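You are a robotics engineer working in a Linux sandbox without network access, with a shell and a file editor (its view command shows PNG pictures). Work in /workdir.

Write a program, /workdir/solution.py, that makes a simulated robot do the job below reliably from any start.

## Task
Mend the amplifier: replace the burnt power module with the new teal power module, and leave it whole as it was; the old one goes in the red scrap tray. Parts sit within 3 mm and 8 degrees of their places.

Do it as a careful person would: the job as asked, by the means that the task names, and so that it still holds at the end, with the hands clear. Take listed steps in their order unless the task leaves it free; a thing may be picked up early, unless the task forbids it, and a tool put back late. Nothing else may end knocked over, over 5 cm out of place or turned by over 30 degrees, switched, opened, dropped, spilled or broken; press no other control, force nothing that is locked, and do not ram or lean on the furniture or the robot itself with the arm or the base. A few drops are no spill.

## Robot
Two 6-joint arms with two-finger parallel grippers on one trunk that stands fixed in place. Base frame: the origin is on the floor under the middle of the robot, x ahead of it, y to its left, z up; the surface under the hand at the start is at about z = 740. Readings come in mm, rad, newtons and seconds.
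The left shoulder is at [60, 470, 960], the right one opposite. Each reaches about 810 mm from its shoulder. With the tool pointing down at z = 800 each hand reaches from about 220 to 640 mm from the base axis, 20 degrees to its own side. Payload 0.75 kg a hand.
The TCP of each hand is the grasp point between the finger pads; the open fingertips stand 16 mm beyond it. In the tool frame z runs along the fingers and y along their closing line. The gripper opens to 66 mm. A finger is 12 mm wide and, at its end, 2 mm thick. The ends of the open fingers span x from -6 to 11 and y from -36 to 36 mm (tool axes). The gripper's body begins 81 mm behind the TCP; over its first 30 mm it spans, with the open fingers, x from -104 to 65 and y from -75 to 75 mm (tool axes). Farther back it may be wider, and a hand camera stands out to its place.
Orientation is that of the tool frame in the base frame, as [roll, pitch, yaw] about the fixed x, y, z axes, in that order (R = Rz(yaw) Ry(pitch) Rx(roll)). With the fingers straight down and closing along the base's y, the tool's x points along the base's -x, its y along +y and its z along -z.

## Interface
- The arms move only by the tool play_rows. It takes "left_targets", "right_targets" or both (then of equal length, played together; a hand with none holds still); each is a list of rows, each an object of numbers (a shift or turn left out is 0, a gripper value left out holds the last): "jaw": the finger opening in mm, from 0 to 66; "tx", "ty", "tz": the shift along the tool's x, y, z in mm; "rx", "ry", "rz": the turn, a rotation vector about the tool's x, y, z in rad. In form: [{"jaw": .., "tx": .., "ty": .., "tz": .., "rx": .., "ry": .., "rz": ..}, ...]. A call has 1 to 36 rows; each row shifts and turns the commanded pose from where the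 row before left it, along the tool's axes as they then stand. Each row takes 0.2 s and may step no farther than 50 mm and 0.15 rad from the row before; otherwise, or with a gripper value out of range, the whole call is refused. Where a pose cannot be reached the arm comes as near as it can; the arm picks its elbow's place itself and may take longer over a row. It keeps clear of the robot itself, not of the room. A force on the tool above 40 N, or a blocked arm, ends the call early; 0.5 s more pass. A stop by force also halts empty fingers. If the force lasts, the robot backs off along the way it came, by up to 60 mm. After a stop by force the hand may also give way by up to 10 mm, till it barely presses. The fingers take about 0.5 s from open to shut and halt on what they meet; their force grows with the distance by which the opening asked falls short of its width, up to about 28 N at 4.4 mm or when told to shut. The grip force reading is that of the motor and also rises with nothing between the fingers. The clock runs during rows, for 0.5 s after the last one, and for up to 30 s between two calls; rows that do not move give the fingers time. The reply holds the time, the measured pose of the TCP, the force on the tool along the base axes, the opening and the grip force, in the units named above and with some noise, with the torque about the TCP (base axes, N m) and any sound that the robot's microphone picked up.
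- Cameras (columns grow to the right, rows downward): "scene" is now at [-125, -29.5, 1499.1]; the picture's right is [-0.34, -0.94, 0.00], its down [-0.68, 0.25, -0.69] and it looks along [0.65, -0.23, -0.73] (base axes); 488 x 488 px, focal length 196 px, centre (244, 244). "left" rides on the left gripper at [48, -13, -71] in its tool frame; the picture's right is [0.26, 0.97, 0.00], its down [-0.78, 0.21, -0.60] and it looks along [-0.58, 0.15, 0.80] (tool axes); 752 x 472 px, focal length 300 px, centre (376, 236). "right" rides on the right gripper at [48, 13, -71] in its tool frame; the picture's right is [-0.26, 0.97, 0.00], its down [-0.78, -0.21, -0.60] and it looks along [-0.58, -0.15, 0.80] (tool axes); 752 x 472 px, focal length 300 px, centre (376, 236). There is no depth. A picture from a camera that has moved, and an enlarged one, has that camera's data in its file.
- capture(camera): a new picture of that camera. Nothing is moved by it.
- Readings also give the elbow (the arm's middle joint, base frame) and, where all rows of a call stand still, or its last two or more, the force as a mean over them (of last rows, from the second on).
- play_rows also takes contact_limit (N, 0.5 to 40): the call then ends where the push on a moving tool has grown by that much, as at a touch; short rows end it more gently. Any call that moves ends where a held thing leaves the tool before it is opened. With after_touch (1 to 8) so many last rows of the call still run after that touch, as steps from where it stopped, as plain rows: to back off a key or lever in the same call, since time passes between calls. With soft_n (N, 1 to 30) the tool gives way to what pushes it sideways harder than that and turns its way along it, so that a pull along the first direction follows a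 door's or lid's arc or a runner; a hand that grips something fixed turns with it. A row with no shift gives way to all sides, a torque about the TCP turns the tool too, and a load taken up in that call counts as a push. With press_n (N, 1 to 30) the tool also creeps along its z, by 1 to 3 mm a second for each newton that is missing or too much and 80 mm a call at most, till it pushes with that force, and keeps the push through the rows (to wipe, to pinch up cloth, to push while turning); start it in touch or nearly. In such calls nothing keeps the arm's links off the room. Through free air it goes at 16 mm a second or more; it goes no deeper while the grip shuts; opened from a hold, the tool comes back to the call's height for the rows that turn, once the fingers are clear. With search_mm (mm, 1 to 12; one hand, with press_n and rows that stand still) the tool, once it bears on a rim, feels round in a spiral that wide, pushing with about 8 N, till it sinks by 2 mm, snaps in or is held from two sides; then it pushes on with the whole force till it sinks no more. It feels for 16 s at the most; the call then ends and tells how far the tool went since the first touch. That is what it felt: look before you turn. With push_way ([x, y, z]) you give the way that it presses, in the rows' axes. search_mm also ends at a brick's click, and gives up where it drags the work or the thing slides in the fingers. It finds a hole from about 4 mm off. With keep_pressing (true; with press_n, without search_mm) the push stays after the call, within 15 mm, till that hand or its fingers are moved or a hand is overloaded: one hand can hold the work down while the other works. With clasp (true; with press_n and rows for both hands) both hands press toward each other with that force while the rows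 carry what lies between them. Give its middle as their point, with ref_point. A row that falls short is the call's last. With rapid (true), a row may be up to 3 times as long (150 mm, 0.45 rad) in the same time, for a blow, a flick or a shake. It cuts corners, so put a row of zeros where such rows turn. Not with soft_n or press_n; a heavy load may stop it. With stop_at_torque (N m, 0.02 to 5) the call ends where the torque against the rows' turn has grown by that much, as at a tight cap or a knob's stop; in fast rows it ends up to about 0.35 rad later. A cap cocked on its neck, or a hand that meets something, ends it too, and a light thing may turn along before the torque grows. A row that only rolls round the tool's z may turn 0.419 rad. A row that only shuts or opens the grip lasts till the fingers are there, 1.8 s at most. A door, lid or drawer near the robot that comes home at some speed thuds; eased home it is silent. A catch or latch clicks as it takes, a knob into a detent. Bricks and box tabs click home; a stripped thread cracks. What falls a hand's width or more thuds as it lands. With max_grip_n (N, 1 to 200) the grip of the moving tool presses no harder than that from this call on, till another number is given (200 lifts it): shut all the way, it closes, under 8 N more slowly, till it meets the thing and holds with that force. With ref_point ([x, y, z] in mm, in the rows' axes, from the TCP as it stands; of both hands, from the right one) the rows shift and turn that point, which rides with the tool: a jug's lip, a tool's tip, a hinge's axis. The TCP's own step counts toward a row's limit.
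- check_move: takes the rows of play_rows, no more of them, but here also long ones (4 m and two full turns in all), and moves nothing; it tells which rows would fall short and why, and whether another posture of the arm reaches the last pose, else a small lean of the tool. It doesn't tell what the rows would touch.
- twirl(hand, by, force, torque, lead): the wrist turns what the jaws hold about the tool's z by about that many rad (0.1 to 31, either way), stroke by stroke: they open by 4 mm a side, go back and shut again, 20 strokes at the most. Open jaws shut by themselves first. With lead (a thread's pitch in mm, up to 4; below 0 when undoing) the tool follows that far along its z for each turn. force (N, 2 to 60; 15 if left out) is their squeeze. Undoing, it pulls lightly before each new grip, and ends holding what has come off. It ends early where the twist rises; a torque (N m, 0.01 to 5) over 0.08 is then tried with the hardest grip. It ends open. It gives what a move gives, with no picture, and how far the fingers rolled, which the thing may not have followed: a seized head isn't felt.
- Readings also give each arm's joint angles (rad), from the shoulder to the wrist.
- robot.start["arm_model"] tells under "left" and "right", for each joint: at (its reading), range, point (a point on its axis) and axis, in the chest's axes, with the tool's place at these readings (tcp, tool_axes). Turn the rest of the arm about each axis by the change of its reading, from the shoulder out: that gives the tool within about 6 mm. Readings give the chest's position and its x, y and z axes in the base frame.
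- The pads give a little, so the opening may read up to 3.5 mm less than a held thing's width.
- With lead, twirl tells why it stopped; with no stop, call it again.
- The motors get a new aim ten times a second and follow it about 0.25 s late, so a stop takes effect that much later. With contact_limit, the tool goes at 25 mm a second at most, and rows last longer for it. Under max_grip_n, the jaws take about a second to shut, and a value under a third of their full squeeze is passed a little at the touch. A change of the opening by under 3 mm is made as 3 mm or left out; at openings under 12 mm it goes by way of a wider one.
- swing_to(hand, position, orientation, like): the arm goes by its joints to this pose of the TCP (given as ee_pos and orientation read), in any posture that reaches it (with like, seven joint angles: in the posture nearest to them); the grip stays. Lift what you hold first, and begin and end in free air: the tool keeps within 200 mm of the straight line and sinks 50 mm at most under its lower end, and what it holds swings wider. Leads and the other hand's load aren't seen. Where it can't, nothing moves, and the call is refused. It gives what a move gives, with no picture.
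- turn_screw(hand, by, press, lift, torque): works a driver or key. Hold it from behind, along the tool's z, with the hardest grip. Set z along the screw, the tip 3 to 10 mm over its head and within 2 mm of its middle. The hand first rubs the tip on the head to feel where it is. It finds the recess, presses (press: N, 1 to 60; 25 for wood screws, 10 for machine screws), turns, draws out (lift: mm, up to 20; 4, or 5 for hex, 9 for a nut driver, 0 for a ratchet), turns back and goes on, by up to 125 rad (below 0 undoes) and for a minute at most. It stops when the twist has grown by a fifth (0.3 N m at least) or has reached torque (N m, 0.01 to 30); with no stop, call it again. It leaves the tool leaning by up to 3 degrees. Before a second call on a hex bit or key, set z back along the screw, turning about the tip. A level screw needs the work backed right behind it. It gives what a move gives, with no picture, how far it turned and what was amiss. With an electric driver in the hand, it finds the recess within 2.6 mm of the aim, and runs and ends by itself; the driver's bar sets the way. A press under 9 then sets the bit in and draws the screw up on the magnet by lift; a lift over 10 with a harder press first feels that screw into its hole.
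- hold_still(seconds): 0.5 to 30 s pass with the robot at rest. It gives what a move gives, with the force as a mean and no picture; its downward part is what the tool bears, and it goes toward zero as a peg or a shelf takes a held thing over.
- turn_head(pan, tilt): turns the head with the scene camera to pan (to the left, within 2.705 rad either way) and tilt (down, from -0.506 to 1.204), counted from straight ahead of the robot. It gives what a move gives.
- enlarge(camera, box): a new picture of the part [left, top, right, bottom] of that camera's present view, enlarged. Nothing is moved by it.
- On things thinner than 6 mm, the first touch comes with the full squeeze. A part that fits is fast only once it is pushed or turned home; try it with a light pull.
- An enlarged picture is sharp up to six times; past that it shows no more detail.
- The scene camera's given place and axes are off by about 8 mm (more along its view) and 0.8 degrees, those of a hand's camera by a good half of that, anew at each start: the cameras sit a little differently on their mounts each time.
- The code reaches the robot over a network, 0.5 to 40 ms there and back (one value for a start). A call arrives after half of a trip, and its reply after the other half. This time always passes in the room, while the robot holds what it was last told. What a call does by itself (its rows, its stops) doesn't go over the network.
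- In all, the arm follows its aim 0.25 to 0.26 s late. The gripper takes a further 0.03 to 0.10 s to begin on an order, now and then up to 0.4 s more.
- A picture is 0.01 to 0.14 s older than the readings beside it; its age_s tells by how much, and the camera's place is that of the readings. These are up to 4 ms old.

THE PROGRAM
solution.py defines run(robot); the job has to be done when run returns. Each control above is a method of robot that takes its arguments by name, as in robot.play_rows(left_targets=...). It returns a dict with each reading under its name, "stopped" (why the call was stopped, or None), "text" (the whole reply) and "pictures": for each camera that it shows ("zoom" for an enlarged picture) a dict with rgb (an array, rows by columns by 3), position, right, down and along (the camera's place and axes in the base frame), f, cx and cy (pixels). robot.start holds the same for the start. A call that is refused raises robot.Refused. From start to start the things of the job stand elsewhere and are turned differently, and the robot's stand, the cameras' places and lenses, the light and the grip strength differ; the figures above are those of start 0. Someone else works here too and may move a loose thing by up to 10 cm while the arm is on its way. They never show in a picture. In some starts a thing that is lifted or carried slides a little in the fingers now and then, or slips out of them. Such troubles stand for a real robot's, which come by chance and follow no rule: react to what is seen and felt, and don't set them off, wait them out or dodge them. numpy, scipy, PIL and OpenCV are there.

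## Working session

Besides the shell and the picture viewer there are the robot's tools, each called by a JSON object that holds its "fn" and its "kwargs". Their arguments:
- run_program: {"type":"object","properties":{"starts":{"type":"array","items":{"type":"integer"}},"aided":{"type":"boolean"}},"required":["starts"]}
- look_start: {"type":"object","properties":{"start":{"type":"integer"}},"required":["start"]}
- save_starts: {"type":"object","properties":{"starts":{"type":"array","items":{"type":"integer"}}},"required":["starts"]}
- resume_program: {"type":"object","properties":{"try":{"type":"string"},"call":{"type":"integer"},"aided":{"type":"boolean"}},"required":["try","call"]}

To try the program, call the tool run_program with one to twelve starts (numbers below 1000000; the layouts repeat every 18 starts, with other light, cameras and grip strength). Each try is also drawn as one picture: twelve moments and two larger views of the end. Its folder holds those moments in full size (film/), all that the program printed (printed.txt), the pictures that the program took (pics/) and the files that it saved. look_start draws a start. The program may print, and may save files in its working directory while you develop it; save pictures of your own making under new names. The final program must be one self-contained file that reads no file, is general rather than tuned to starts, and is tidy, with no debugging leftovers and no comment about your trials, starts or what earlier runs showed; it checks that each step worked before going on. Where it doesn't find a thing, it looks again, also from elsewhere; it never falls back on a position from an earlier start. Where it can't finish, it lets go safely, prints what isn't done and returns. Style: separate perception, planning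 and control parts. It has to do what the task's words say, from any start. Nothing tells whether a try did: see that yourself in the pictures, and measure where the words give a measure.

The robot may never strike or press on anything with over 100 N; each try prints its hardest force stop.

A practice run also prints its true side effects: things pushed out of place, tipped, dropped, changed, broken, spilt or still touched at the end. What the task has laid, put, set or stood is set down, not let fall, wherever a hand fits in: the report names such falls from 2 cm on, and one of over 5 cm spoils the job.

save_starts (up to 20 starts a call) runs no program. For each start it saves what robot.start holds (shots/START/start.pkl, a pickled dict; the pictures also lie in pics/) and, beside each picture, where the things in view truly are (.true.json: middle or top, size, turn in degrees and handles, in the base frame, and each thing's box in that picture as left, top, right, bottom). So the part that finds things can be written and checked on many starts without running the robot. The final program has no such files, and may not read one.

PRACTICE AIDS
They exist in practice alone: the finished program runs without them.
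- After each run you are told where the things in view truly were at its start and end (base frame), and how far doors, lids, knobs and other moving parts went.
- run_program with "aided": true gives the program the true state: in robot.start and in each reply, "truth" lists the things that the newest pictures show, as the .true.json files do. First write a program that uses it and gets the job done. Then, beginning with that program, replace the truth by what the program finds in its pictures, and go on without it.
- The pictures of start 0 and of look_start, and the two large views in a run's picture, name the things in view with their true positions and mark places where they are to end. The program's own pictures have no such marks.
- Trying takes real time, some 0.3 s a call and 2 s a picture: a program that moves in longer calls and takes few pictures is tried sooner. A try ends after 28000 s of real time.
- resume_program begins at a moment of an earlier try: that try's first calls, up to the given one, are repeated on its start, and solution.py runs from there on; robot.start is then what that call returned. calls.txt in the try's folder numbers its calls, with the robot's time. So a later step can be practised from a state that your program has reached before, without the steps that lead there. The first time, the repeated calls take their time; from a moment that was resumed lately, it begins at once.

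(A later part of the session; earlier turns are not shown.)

```bash
cd /workdir && ls && wc -l src/* && cat src/00_head* src/10_geometry* src/35_things*
```

```text
__pycache__
build.py
dev
mont.py
pics
runs
shots
solution.py
src
start0
tmp
   14 src/00_head.py
  104 src/10_geometry.py
  239 src/20_edges.py
  103 src/30_shapes.py
   58 src/35_things.py
  149 src/40_view.py
   87 src/45_cameras.py
   51 src/50_chain.py
   69 src/52_room.py
  114 src/54_plans.py
  153 src/60_arm.py
  143 src/70_hand.py
  301 src/80_job.py
 1585 total
"""Mends the amplifier: lid and heat sink off, burnt module into the scrap tray, new module in,
heat sink and lid back on. The right hand does the work; the left holds the case down."""
import contextlib
import dataclasses
import functools
import itertools

import cv2
import numpy as np
from scipy.optimize import least_squares
from scipy.spatial import ConvexHull
from scipy.spatial.transform import Rotation


# ---------------------------------------------------------------------------
# Geometry helpers (mm and rad; a pose is a 4 x 4 matrix)
# ---------------------------------------------------------------------------

EX, EY, EZ = np.eye(3)


def unit(v):
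    v = np.asarray(v, float)
    return v / np.maximum(np.linalg.norm(v, axis=-1, keepdims=True), 1e-9)


def pose(shift=(0, 0, 0), turn=(0, 0, 0)):
    """The pose with this shift and this rotation vector."""
    out = np.eye(4)
    out[:3, :3] = cv2.Rodrigues(np.asarray(turn, float))[0]
    out[:3, 3] = shift
    return out


def flat(x, y, z, yaw=0.0):
    return pose((x, y, z), (0, 0, yaw))


def inverse(t):
    out = np.eye(4)
    out[:3, :3] = t[:3, :3].T
    out[:3, 3] = -t[:3, :3].T @ t[:3, 3]
    return out


def carry(t, points):
    return np.asarray(points, float) @ t[:3, :3].T + t[:3, 3]


def turn_of(t):
    return Rotation.from_matrix(t[:3, :3]).as_rotvec()


def six(t):
    return np.r_[t[:3, 3], turn_of(t)]


def gap(goal, now):
    """Shift and turn from one pose to another, along the outer frame's axes."""
    return np.r_[goal[:3, 3] - now[:3, 3], turn_of(goal @ inverse(now))]


def yaw_of(t):
    return float(np.arctan2(t[1, 0] - t[0, 1], t[0, 0] + t[1, 1]))


def tilt_of(t):
    return float(np.arccos(np.clip(t[2, 2], -1, 1)))


def level(t):
    return flat(*t[:3, 3], yaw_of(t))


def twins(t):
    """The two poses that look alike for a thing that fits either way round."""
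    return t, t @ flat(0, 0, 0, np.pi)


def twin_near(t, other):
    return min(twins(t), key=lambda twin: np.linalg.norm(turn_of(inverse(other) @ twin)))


def is_near(t, other, mm, degrees):
    change = six(inverse(other) @ twin_near(t, other))
    return np.linalg.norm(change[:3]) < mm and np.linalg.norm(change[3:]) < np.radians(degrees)


def raised(t, by):
    return shifted(t, EZ * by)


def wrap(angle, period=2 * np.pi):
    return (angle + period / 2) % period - period / 2


def shifted(t, by):
    """The same pose, moved along the outer frame's axes."""
    out = t.copy()
    out[:3, 3] += by
    return out


def spread(shift_mm, turn_deg):
    """Six standard deviations of a pose."""
    return np.r_[np.broadcast_to(shift_mm, 3), np.radians(np.broadcast_to(turn_deg, 3))].astype(float)


def corners(low, high):
    return np.array(list(itertools.product(*zip(low, high))), float)


def between(start, end, count):
    """Evenly spaced poses on the straight way from one pose to another, the last one included."""
    turn = turn_of(inverse(start) @ end)
    return [shifted(start @ pose(turn=turn * k / count), (end - start)[:3, 3] * k / count) for k in range(1, count + 1)]




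TABLE, RIM = 740.0, 800.0       # heights of the table and of the open case
PALE = (0.18, 0.17, 0.09)       # the tint of white and grey things


@dataclasses.dataclass(frozen=True, eq=False)
class Thing:
    """What a thing looks like and how it is handled. Its x runs across it, its y along it."""
    name: str
    shape: Shape
    half: tuple             # of its outline from above
    height: float           # of its origin above what it stands on
    boxes: tuple            # its body, as (low, high) corners
    tints: tuple = ()       # log(red / green) and log(blue / green) less the mat's, and their spread
    topples: bool = False
    seat: tuple = None      # where its origin belongs in the case
    entry: float = 0.0      # how far above that it first meets its seat
    widths: tuple = ()      # where fingers can take it: across, and perhaps along
    grasp: float = 0.0      # the TCP's height above its origin then

    def solids(self):
        return [block(np.add(low, 0.6), np.subtract(high, 0.6)) for low, high in self.boxes]

    def corners(self):
        return np.vstack([corners(*box) for box in self.boxes])

    @property
    def levels(self):
        """The heights at which its origin is looked for: on the table and at its seat."""
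        heights = [TABLE + self.height] + ([RIM + self.seat[2]] if self.seat else [])
        return heights if np.ptp(heights) > 20 else heights[:1]

    def seated(self, case, above=0.0):
        return case @ flat(*np.add(self.seat, EZ * above))


def open_box(half_x, half_y, depth, wall, floor):
    low, high = np.array([-half_x, -half_y, -depth]), np.array([half_x, half_y, 0])
    return ((low, (half_x, half_y, floor - depth)), (low, (wall - half_x, half_y, 0)), (low, (half_x, wall - half_y, 0)),
            ((half_x - wall, -half_y, -depth), high), ((-half_x, half_y - wall, -depth), high))


MODULE = dict(half=(16, 22), height=20.3, boxes=(((-16, -22, -12.3), (16, 22, 0)), ((-4, -12, -20.3), (4, 12, -12))),
              topples=True, seat=(0, -28, -27.4), entry=8, widths=(32, 44), grasp=3)
NEW = Thing("the new module", new_module_shape(), tints=(PALE, (-0.8, 0.15, 0.4)), **MODULE)
OLD = Thing("the burnt module", old_module_shape(), tints=(PALE, (0.42, -0.02, 0.2)), **MODULE)
SINK = Thing("the heat sink", sink_shape(), (20, 38), 0, (((-20, -38, 0), (20, 38, 4)), ((-20, -23, 0), (20, 23, 20))),
             (PALE,), seat=(0, -28, -27.6), entry=10, widths=(40,), grasp=21.5)
LID = Thing("the lid", lid_shape(), (60, 88), 8.4, (((-60, -88, -8.4), (60, 88, 0)), ((-7, -36, 0), (7, 36, 24))),
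            ((0.05, 0.32, 0.1),), seat=(0, 0, 2.0), entry=6, widths=(14,), grasp=21.5)
CASE = Thing("the amplifier", case_shape(), (60, 88), 60, (
    *open_box(60, 88, 60, 3, 10), ((-42, 30, -50), (42, 77, -19)), ((-73, -80, -45), (-60, 80, -15))))
TRAY_DEPTH = 22
TRAY = Thing("the scrap tray", tray_shape(), (50, 60), 26, open_box(50, 60, 26, 5, 4), ((1.3, 0, 0.4),))
CARRIER = Thing("the carrier", carrier_shape(), (28, 35), 12, (((-28, -35, -12), (28, 35, 0)),), (PALE,))
```

```bash
cd /workdir && cat src/80_job*
```

```text
# ---------------------------------------------------------------------------
# Control: the job
# ---------------------------------------------------------------------------

ROUNDS = 8      # of looking and acting, for each step
LEFT_REST = pointing_down((280, 300, 1000), 0)
LEFT_LOOKOUTS = [pointing_down(place, 0) for place in ((330, 300, 900), (330, 200, 940))]
RIGHT_LOOKOUTS = [pointing_down(place, 0) for place in ((300, -480, 920), (330, -400, 900))]
SURVEY = [pointing_down(place, yaw) for place, yaw in (((290, -250, 980), 20), ((380, -480, 960), 90), ((300, -470, 960), 0))]
# Tool poses in the amplifier's frame, from which each arm's joints are calibrated
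RIGHT_STATIONS = [pointing_down((-100, 10, 110), 0), pointing_down((-60, -90, 100), 45),
                  pointing_down((0, -140, 100), 90), pointing_down((0, -50, 70), 90)]
LEFT_STATIONS = [pointing_down((-30, 100, 100), -70), pointing_down((-10, 70, 60), -90, -15),
                 pointing_down((-75, 40, 80), -10), pointing_down((-80, 60, 80), -30, -20)]
# The left hand's shut fingertips on the rim, slanted to leave room for the right hand
BRACE = pointing_down((-58.5, 45, 0), -30, -52) @ pose((-12.5, 0, 4))
BRACE_WAIT = shifted(BRACE, (-25, 70, 45))


class Job:
    """Each step looks, and tells if its goal is met; if not, it acts once."""

    def __init__(self, robot):
        self.robot, self.room, self.head = robot, Room(), Head(robot)
        self.left, self.right = Hand(robot, "left", self.room), Hand(robot, "right", self.room)
        self.snapped = set()
        self.braced = None      # the case as the left hand sees it, while that hand is at it
        self.steps = [("find the amplifier", self.get_ready),
                      ("take off the lid", lambda: self.set_aside(LID)),
                      ("take off the heat sink", lambda: self.set_aside(SINK)),
                      ("put the burnt module in the scrap tray", self.scrap),
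                      ("fit the new module", lambda: self.fit(NEW)),
                      ("refit the heat sink", lambda: self.fit(SINK)),
                      ("refit the lid", lambda: self.fit(LID))]

    def run(self):
        while self.steps and self.persist(*self.steps[0]):
            self.steps.pop(0)
        self.persist("draw the hands back", self.withdraw)
        print("Not done: " + "; ".join(name for name, _ in self.steps) if self.steps else "The amplifier is mended.")

    def persist(self, name, step):
        troubled = False
        for _ in range(ROUNDS):
            try:
                if troubled:
                    self.recover()
                troubled = False
                if step():
                    return True
            except (Trouble, self.robot.Refused) as trouble:
                print(f"{name}: {trouble}")
                troubled = True
        return False

    # Steps

    def get_ready(self):
        for hand, rest in ((self.left, LEFT_REST), (self.right, RIGHT_LOOKOUTS[0])):
            hand.arm.anchor()
            hand.arm.glide(rest)
        view = self.head.look()
        rough = next((at for at in view.places(LID) if at[2, 3] > RIM), None)
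        self.calibrate_camera(self.right, RIGHT_LOOKOUTS)
        if rough is None:
            raise Trouble("the amplifier is not seen")
        self.room.poses.update({LID: rough, CASE: rough @ inverse(LID.seated(np.eye(4)))})
        self.room.update(LID, self.right.calibrate_joints(LID, rough, RIGHT_STATIONS))
        case = self.room.poses[CASE]
        self.room.poses.update({part: part.seated(case) for part in (SINK, OLD)})
        self.head.correct(rough, self.room.poses[LID])
        view.place = self.head.place
        self.head.map_mat(view)
        for thing in (CASE, LID):
            view.hide(thing, self.room.poses[thing])
        for thing in (TRAY, NEW, CARRIER):
            for at in itertools.islice(view.places(thing), 1):
                self.room.poses[thing] = at
                view.hide(thing, at)
        foot = view.backdrop(((case[0, 3] + 70, -540), (case[0, 3] + 380, 240)))
        if foot:
            self.room.add_backdrop(*foot)
        return True

    def set_aside(self, part):
        self.observe(part)
        if self.room.is_aside(part):
            return True
        self.pick(part)
        self.park()

    def scrap(self):
        hand, room = self.right, self.room
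        case = room.poses[CASE]
        if room.is_home(OLD):
            self.prepare_brace()
        self.observe(OLD)
        if not room.is_home(OLD):
            self.end_brace()
            self.look_round(OLD)
            if TRAY in room.poses and room.is_in(OLD, TRAY):
                return True
        elif self.braced is None or not is_near(case, room.poses[CASE], 4, 3):
            raise Trouble("the amplifier has been moved")
        self.pick(OLD)
        floor = self.observe(TRAY) @ flat(0, 0, OLD.height - TRAY_DEPTH)
        at = self.reachable_place(floor @ flat(0, 0, 0, k * np.pi / 4) for k in (0, -1, -2, 1))
        hand.travel(raised(at, 45) @ inverse(hand.grip))
        hand.check_grip()
        hand.confirm(TRAY)
        hand.lower_onto(at)

    def fit(self, part):
        if part in self.snapped:
            self.observe(part)
            if self.room.is_home(part, 2.5, 4):
                return True
            self.snapped.remove(part)
        ready = part is not LID or self.room.is_aside(LID)
        if part is LID and ready:
            self.gauge_case()
        self.observe(part)
        if part is NEW:
            self.look_round(part)
        self.pick(part)
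        seat = plan_seat(self.room, self.right.chain, part, self.right.grasp)
        if ready and seat is not None:
            self.seat(part, seat)
        else:
            self.park()

    def withdraw(self):
        self.recover()
        self.right.travel(RIGHT_LOOKOUTS[0])
        return True

    # Looking

    def calibrate_camera(self, hand, lookouts):
        for lookout in lookouts:
            hand.travel(lookout)
            if hand.calibrate_camera():
                return
        raise Trouble("the fingers are not seen")

    def guesses(self, thing):
        """Where to look for a thing: where it was, where the head sees it, where the hand sees it from above."""
        if thing in self.room.poses:
            yield self.room.poses[thing]
        self.right.travel(RIGHT_LOOKOUTS[0])
        yield from self.head.look().places(thing)
        for station in SURVEY:
            self.right.travel(station)
            yield from self.right.look(thing).places(thing)

    def observe(self, thing):
        """Go and measure where a thing is."""
        hand, room = self.right, self.room
        if thing in PARTS and thing is not LID and room.is_home(thing):
            self.observe(CASE)
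            with contextlib.suppress(Trouble):
                return hand.confirm(thing)
        for guess in self.guesses(thing):
            for viewpoint in itertools.islice(plan_viewpoints(room, hand.chain, hand.points, guess, 10 + thing.half[1] / 2), 2):
                hand.travel(viewpoint)
                at = hand.look(thing).spot(thing, guess)
                if at is not None:
                    room.update(thing, level(at) if tilt_of(at) < 0.08 else at)
                    return room.poses[thing]
        raise Trouble(f"{thing.name} is not found")

    def look_round(self, thing):
        """Note where the thing's neighbours are now."""
        here = self.room.poses[thing]
        for other in (CASE, TRAY, CARRIER):
            was = self.room.poses.get(other, flat(*here[:2, 3], other.levels[0]))
            if np.linalg.norm((was - here)[:2, 3]) < 120 + other.half[1]:
                at = self.right.look(other).spot(other, was)
                if at is not None and not is_near(at, was, 10, 5):
                    self.room.update(other, level(at))

    def gauge_case(self):
        """The lid will hide the case, so measure it beforehand, from where the hand will then be."""
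        hand, case = self.right, self.observe(CASE)
        grasp = plan_grasp(self.room, hand.chain, LID)
        seat = plan_seat(self.room, hand.chain, LID, grasp)
        if seat is not None:
            hand.travel(raised(case @ seat @ grasp.tool, 12))
            hand.confirm(CASE)

    def check_case_past_lid(self):
        hand, was = self.right, self.room.poses[CASE]
        for viewpoint in itertools.islice(plan_viewpoints(self.room, hand.chain, hand.points, was, 190), 3):
            hand.travel(viewpoint)
            at = hand.look(CASE).spot(CASE, was, reach=0)
            if at is not None and is_near(at, was, 7, 4):
                return
        raise Trouble("the amplifier is no longer seen where it was")

    # Handling

    def pick(self, part):
        hand, plugged = self.right, self.room.is_home(part)
        hand.close_on(part)
        start = hand.arm.tool
        if plugged and self.braced is not None:
            self.brace()
            hand.unplug(30)
            self.end_brace()
        elif plugged:
            hand.unplug(12)
        hand.lift(start)

    def reachable_place(self, places):
        """The first of these poses, either way round, that the held part can be brought to."""
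        hand = self.right
        for at in places:
            at = min(twins(at), key=lambda twin: abs(heading(twin @ inverse(hand.grip)) - np.pi / 4))
            if is_workable(self.room, hand.chain, hand_points(hand.grasp.opening), raised(at, 4) @ inverse(hand.grip), 2):
                return at
        raise Trouble(f"there is no place within reach for {hand.held.name}")

    def park(self):
        """Set the held part down on bare mat."""
        hand = self.right
        self.head.map_mat(self.head.look())
        at = self.reachable_place(free_places(self.room, hand.chain, hand.held, self.head.grid, self.head.bare))
        hand.travel(raised(at, 25) @ inverse(hand.grip))
        hand.check_grip()
        hand.lower_onto(at)

    def seat(self, part, seat):
        hand, room = self.right, self.room

        def goal(above):
            return raised(room.poses[CASE] @ seat, part.entry + above) @ inverse(hand.grip)

        if part is LID:
            self.check_case_past_lid()
        else:
            self.observe(CASE)
        for _ in range(3):
            hand.travel(goal(25))
            for above, within in ((20, FAIR), (5, FINE)):
                hand.arm.glide(goal(above), pace=8)
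                hand.arm.settle(goal(above), within)
                hand.check_grip()
                if part is not LID:
                    hand.confirm(CASE)
            hand.arm.settle(goal(4))
            if hand.push_home(room.poses[CASE] @ seat):
                self.snapped.add(part)
                return hand.let_go()
            hand.arm.relax()
            hand.unplug(12)
        raise Trouble(f"{part.name} does not go home")

    def prepare_brace(self):
        self.right.travel(RIGHT_LOOKOUTS[0])
        self.calibrate_camera(self.left, LEFT_LOOKOUTS)
        self.braced = self.left.calibrate_joints(CASE, self.room.poses[CASE], LEFT_STATIONS)
        self.left.arm.glide(self.braced @ BRACE_WAIT)
        self.left.arm.jaws(0)

    def brace(self):
        arm, goal = self.left.arm, self.braced @ BRACE
        arm.glide(raised(goal, 20), pace=15)
        arm.settle(raised(goal, 20), FAIR)
        arm.glide(raised(goal, 5), pace=6)
        for force in (2, 6, 10):
            arm.lean(goal, -force)
        if abs(arm.tool[2, 3] - goal[2, 3]) > 7:
            raise Trouble("the left hand does not find the rim")

    def end_brace(self):
        if self.braced is not None:
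            arm = self.left.arm
            arm.relax()
            arm.glide(raised(arm.tool, 15), self.braced @ BRACE_WAIT, pace=15)
            arm.glide(LEFT_REST)
            self.braced = None

    def recover(self):
        """Get both hands empty and into free air."""
        self.end_brace()
        hand = self.right
        if hand.held and hand.arm.opening > hand.grasp.width - 6:
            hand.arm.glide(cruising(self.room, hand.points, hand.arm.tool), pace=10)
            hand.arm.anchor()
            self.park()
        elif hand.held:
            self.room.poses[hand.held] = flat(*hand.load[:2, 3], hand.held.levels[0], yaw_of(hand.load))
            hand.held = None
        if hand.grasp:
            hand.back_off()
        hand.arm.glide(cruising(self.room, hand.points, hand.arm.tool))
        hand.arm.anchor()


def run(robot):
    Job(robot).run()
```

```bash
cd /workdir && cat src/70_hand* src/60_arm*
```

```text
# ---------------------------------------------------------------------------
# Control: a hand with its camera and its load
# ---------------------------------------------------------------------------

class Hand:
    def __init__(self, robot, side, room):
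        self.arm = Arm(robot, side)
        self.eye = Eye(robot, self.arm)
        self.chain, self.room = self.arm.chain, room
        self.held = self.grasp = None
        self.grip = np.eye(4)       # the held thing's pose in the tool's frame

    @property
    def load(self):
        """The held thing's pose in the room."""
        return self.arm.tool @ self.grip

    @property
    def points(self):
        points = hand_points(round(self.arm.opening))
        return np.vstack([points, carry(self.grip, wire(self.held.corners, 20))]) if self.held else points

    def travel(self, goal):
        self.arm.glide(*plan_route(self.room, self.points, self.arm.tool, goal))

    def look(self, thing, at=None):
        """A view in which all else that is known hides the thing; a close one if its pose is given."""
        view = self.eye.look(None if at is None else carry(at, 1.4 * thing.corners + np.sign(thing.corners) * 8))
        for other, there in self.room.poses.items():
            if other is not thing:
                view.hide(other, there)
        if self.held and self.held is not thing:
            view.hide(self.held, self.load)
        return view

    def calibrate_camera(self):
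        views = []
        for opening in (30, 66):
            self.arm.jaws(opening)
            views.append((self.eye.look().picture, self.arm.opening))
        return self.eye.fit_mount(views)

    def calibrate_joints(self, thing, at, stations):
        """Look at a thing of known height from these poses in its frame; gives its pose."""
        sightings, height = [], at[2, 3]
        self.arm.offsets = np.zeros(6)
        for station in stations:
            if is_workable(self.room, self.chain, self.points, at @ station, 10):
                self.travel(at @ station)
                seen = self.look(thing).spot(thing, at, slack=spread(4, 1) if sightings else spread(12, 2.5))
                if seen is not None:
                    sightings.append((self.arm.angles, inverse(self.arm.tool) @ seen))
                    self.arm.offsets, at, miss = fit_offsets(self.chain, sightings, height)
        if len(sightings) < 3 or miss > 4:
            self.arm.offsets = np.zeros(6)
            raise Trouble(f"{thing.name} was not seen at one place from several sides")
        return at

    def confirm(self, thing, mm=10, degrees=12):
        """Take a close look at a thing that should be where it was."""
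        was = self.room.poses[thing]
        at = self.look(thing, was).spot(thing, was, reach=0)
        if at is None or not is_near(at, was, mm, degrees):
            raise Trouble(f"{thing.name} is no longer seen where it was")
        self.room.update(thing, level(at) if tilt_of(at) < 0.08 else at)
        return self.room.poses[thing]

    def check_grip(self):
        """See how the held thing sits in the fingers."""
        if self.arm.opening < self.grasp.width - 6:
            raise Trouble(f"{self.held.name} has left the fingers")
        axes = np.abs(self.grip[:3, :3]).T
        play = spread(axes @ (2, 0.5, 2), axes @ (1, 4, 1))
        fit = self.look(self.held, self.load).locate(self.held, self.load, play, 2 * play + spread(1, 1))
        if not fit.sure:
            raise Trouble(f"{self.held.name} is not seen in the fingers")
        self.grip = inverse(self.arm.tool) @ fit.pose

    def close_on(self, thing):
        grasp = plan_grasp(self.room, self.chain, thing)
        back = pose((0, 0, -HOVER))
        self.arm.jaws(grasp.opening)
        self.travel(self.room.poses[thing] @ grasp.tool @ back)
        goal = self.confirm(thing) @ grasp.tool
        self.arm.settle(goal @ back, FAIR)
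        self.arm.glide(goal, pace=10)
        self.arm.settle(goal)
        at = self.confirm(thing, 5, 8)
        self.arm.settle(at @ grasp.tool)
        self.grasp, self.grip = grasp, inverse(self.arm.tool) @ at
        self.arm.jaws(0)
        if not -4.5 < self.arm.opening - grasp.width < 2:
            raise Trouble(f"the fingers did not close on {thing.name}")
        self.held = thing
        del self.room.poses[thing]

    def unplug(self, limit):
        """Pull harder by degrees till the held thing comes loose."""
        start = self.arm.tool
        self.arm.sounds.clear()
        for force in range(2, limit + 1, 2):
            self.arm.lean(start, force)
            if self.arm.heard("pop") or self.arm.tool[2, 3] > start[2, 3] + 8:
                return start
        raise Trouble(f"{self.held.name} does not come loose")

    def lift(self, start):
        self.arm.glide(raised(start, 25), cruising(self.room, self.points, raised(start, 40)), pace=10)
        self.check_grip()

    def lower_onto(self, at):
        goal = at @ inverse(self.grip)
        self.arm.settle(raised(goal, 20), FAIR)
        self.arm.glide(raised(goal, 5), pace=6)
        for force in (2, 5, 8):
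            self.arm.lean(goal, -force)
        if self.load[2, 3] > at[2, 3] + 9:
            raise Trouble(f"something lies under {self.held.name}")
        self.let_go()

    def push_home(self, seat):
        """Feed the held thing down into its seat, and press harder while it does not move."""
        self.arm.sounds.clear()
        force, height = 1, self.load[2, 3] - seat[2, 3]
        while force < (32 if height < self.held.entry - 3 else 20):
            self.arm.lean(raised(seat, max(height - 3, 0)) @ inverse(self.grip), -force)
            if self.arm.heard("snap"):
                return True
            before, height = height, self.load[2, 3] - seat[2, 3]
            force += 3 * (before - height < 0.8)
        return False

    def let_go(self):
        self.arm.relax()
        self.room.poses[self.held], self.held = self.load, None
        self.back_off()

    def back_off(self):
        self.arm.jaws(self.grasp.opening)
        self.grasp = None
        self.arm.glide(self.arm.tool @ pose((0, 0, -HOVER)), pace=12)


# ---------------------------------------------------------------------------
# Control: one arm
# ---------------------------------------------------------------------------

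SHOULDER = 1
SLACK = np.radians([0.08, 0, 0.15, 0.08, 0.08, 0.1])         # how far a moving joint trails its aim
SHOULDER_LAG = {1: np.radians([0.05, -0.4]), -1: np.radians([-1.5, -2.8])}   # likewise, near and far
SAG = np.radians([0, 0, -0.45, 0, 0.05, 0])
NEAR_AND_FAR = (290, 560)
STIFFNESS = np.array([200, 260, 330, 80, 100, 30]) * 1e3     # N mm / rad
FINE = spread((0.5, 0.5, 2.0), (0.7, 0.7, 0.4))              # how near a hand has to get to its goal
FAIR = spread((1.5, 1.5, 3), 1.0)


class Arm:
    """Moves a hand along straight lines. The joints are soft and stick, so each is aimed beyond
    its goal by the lag that it has shown when moving that way."""

    def __init__(self, robot, side):
        self.robot, self.side = robot, side
        self.chain = Chain(robot.start["arm_model"][side], np.round(robot.start["chest position"]))
        self.offsets = np.zeros(6)      # true joint angles less the read ones
        self.way = np.ones(6)
        self.trim = {1: np.zeros(6), -1: np.zeros(6)}
        self.sounds = []
        self._note(robot.start)
        self.aim = self.angles.copy()

    def _note(self, reply):
        def reading(name):
            return np.array(reply[f"{self.side}_{name}"], float)

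        self.read_pose = pose(reading("ee_pos"), Rotation.from_euler("xyz", reading("orientation")).as_rotvec())
        self.angles = reading("joint angles")[self.chain.moving]
        self.angles = self.angles_at(self.read_pose)
        self.opening, self.force = float(reading("gripper_width")), reading("contact_force")
        self.stopped = reply["stopped"]
        if reply.get("heard"):
            self.sounds.append(str(reply["heard"]))

    def angles_at(self, read_pose):
        angles = self.chain.solve(read_pose, self.angles)
        return self.angles if angles is None else angles

    @property
    def tool(self):
        return self.chain.forward(self.angles + self.offsets)[0]

    def _usual_lag(self, angles):
        reach = np.linalg.norm((self.chain.forward(angles)[0][:3, 3] - self.chain.points[SHOULDER])[:2])
        lag = SLACK * self.way + SAG
        lag[SHOULDER] = np.interp(reach, NEAR_AND_FAR, SHOULDER_LAG[self.way[SHOULDER]])
        return lag

    def _aim_for(self, angles, before):
        change = angles - before
        self.way = np.where(np.abs(change) > 5e-4, np.sign(change), self.way)
        return angles + self._usual_lag(angles) + self.trim[self.way[SHOULDER]]

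    def _learn(self, gain):
        seen = np.clip(self.aim - self.angles - self._usual_lag(self.angles), -0.04, 0.04)
        change = gain * (seen - self.trim[self.way[SHOULDER]])
        self.trim[self.way[SHOULDER]] += change
        self.trim[-self.way[SHOULDER]] += np.where(np.arange(6) == SHOULDER, 0, change)

    def _send(self, aims, rest=0):
        """Play these joint aims, one a row."""
        rows, here = [], self.chain.forward(self.aim)[0]
        for aim in aims:
            there = self.chain.forward(aim)[0]
            size = six(inverse(here) @ there)
            parts = int(max(np.linalg.norm(size[:3]) / 48, np.linalg.norm(size[3:]) / 0.145)) + 1
            for step in between(here, there, parts):
                rows.append(dict(zip(("tx", "ty", "tz", "rx", "ry", "rz"), six(inverse(here) @ step).tolist())))
                here = step
        rows += [{}] * rest
        for first in range(0, len(rows), 36):
            self._note(self.robot.play_rows(**{f"{self.side}_targets": rows[first:first + 36]}))
            if self.stopped:
                self.aim = self.angles.copy()
                raise Trouble(self.stopped)
        self.aim = aims[-1]

    def anchor(self):
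        """Make the commanded pose a known one; the hand has to be in free air."""
        goal = self.chain.forward(self.aim)[0]
        like = np.zeros(7)
        like[self.chain.moving] = self.aim
        self._note(self.robot.swing_to(
            hand=self.side, position=goal[:3, 3].tolist(), like=like.tolist(),
            orientation=Rotation.from_matrix(goal[:3, :3]).as_euler("xyz").tolist()))

    def glide(self, *goals, pace=30, free=True):
        """Go through these poses along straight lines, by `pace` mm a row."""
        aims, here, angles = [], self.tool, self.angles
        for goal in goals:
            size = gap(goal, here)
            count = int(max(np.linalg.norm(size[:3]), np.linalg.norm(size[3:]) * 250) / pace) + 1
            for step in between(here, goal, count):
                ahead = self.chain.solve(step, angles + self.offsets)
                if ahead is None:
                    raise Trouble("a pose is out of the arm's reach")
                aims.append(self._aim_for(ahead - self.offsets, angles))
                angles = ahead - self.offsets
            here = goal
        self._send(aims, rest=1)
        if free:
            self._learn(0.7)

    def nudge(self, goal, within=FINE, free=True):
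        """One small correction, which spares the shoulder a change of direction where it can."""
        tool, jacobian = self.chain.forward(self.angles + self.offsets)
        miss, jacobian = gap(goal, tool) / within, jacobian / within[:, None]
        change = np.linalg.solve(jacobian, miss)
        if change[SHOULDER] * self.way[SHOULDER] < 0:
            jacobian[:, SHOULDER] = 0
            without = np.linalg.lstsq(jacobian, miss, rcond=None)[0]
            if np.abs(miss - jacobian @ without).max() < 0.8:
                change = without
        self._send([self._aim_for(self.angles + change, self.angles)], rest=1)
        if free:
            self._learn(0.45)

    def settle(self, goal, within=FINE, tries=8):
        """Correct till the hand is at the goal; tells whether it got there."""
        for _ in range(tries):
            if self.is_at(goal, within):
                return True
            self.nudge(goal, within)
        return self.is_at(goal, within)

    def lean(self, goal, force):
        """Aim at the goal and add a force straight up (down, if below 0) on what stops the hand."""
        tool, jacobian = self.chain.forward(self.angles + self.offsets)
        angles = self.angles + np.linalg.solve(jacobian, gap(goal, tool))
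        heading = np.linalg.solve(jacobian, np.r_[EZ * 10 * np.sign(force), 0, 0, 0])
        self._send([self._aim_for(angles, angles - heading) + jacobian[2] * force / STIFFNESS], rest=1)

    def relax(self):
        """Stop pushing: the shoulder's friction then holds the hand where it is."""
        aims = [self._aim_for(self.angles, self.angles - way * 0.01 * np.eye(6)[SHOULDER]) for way in (-1, 1)]
        self._send([np.mean(aims, 0) - SLACK * self.way])

    def is_at(self, goal, within):
        return bool(np.all(np.abs(gap(goal, self.tool)) < within))

    def heard(self, sound):
        return any(sound in words for words in self.sounds)

    def jaws(self, opening):
        self._note(self.robot.play_rows(**{f"{self.side}_targets": [{"jaw": float(opening)}]}))
```

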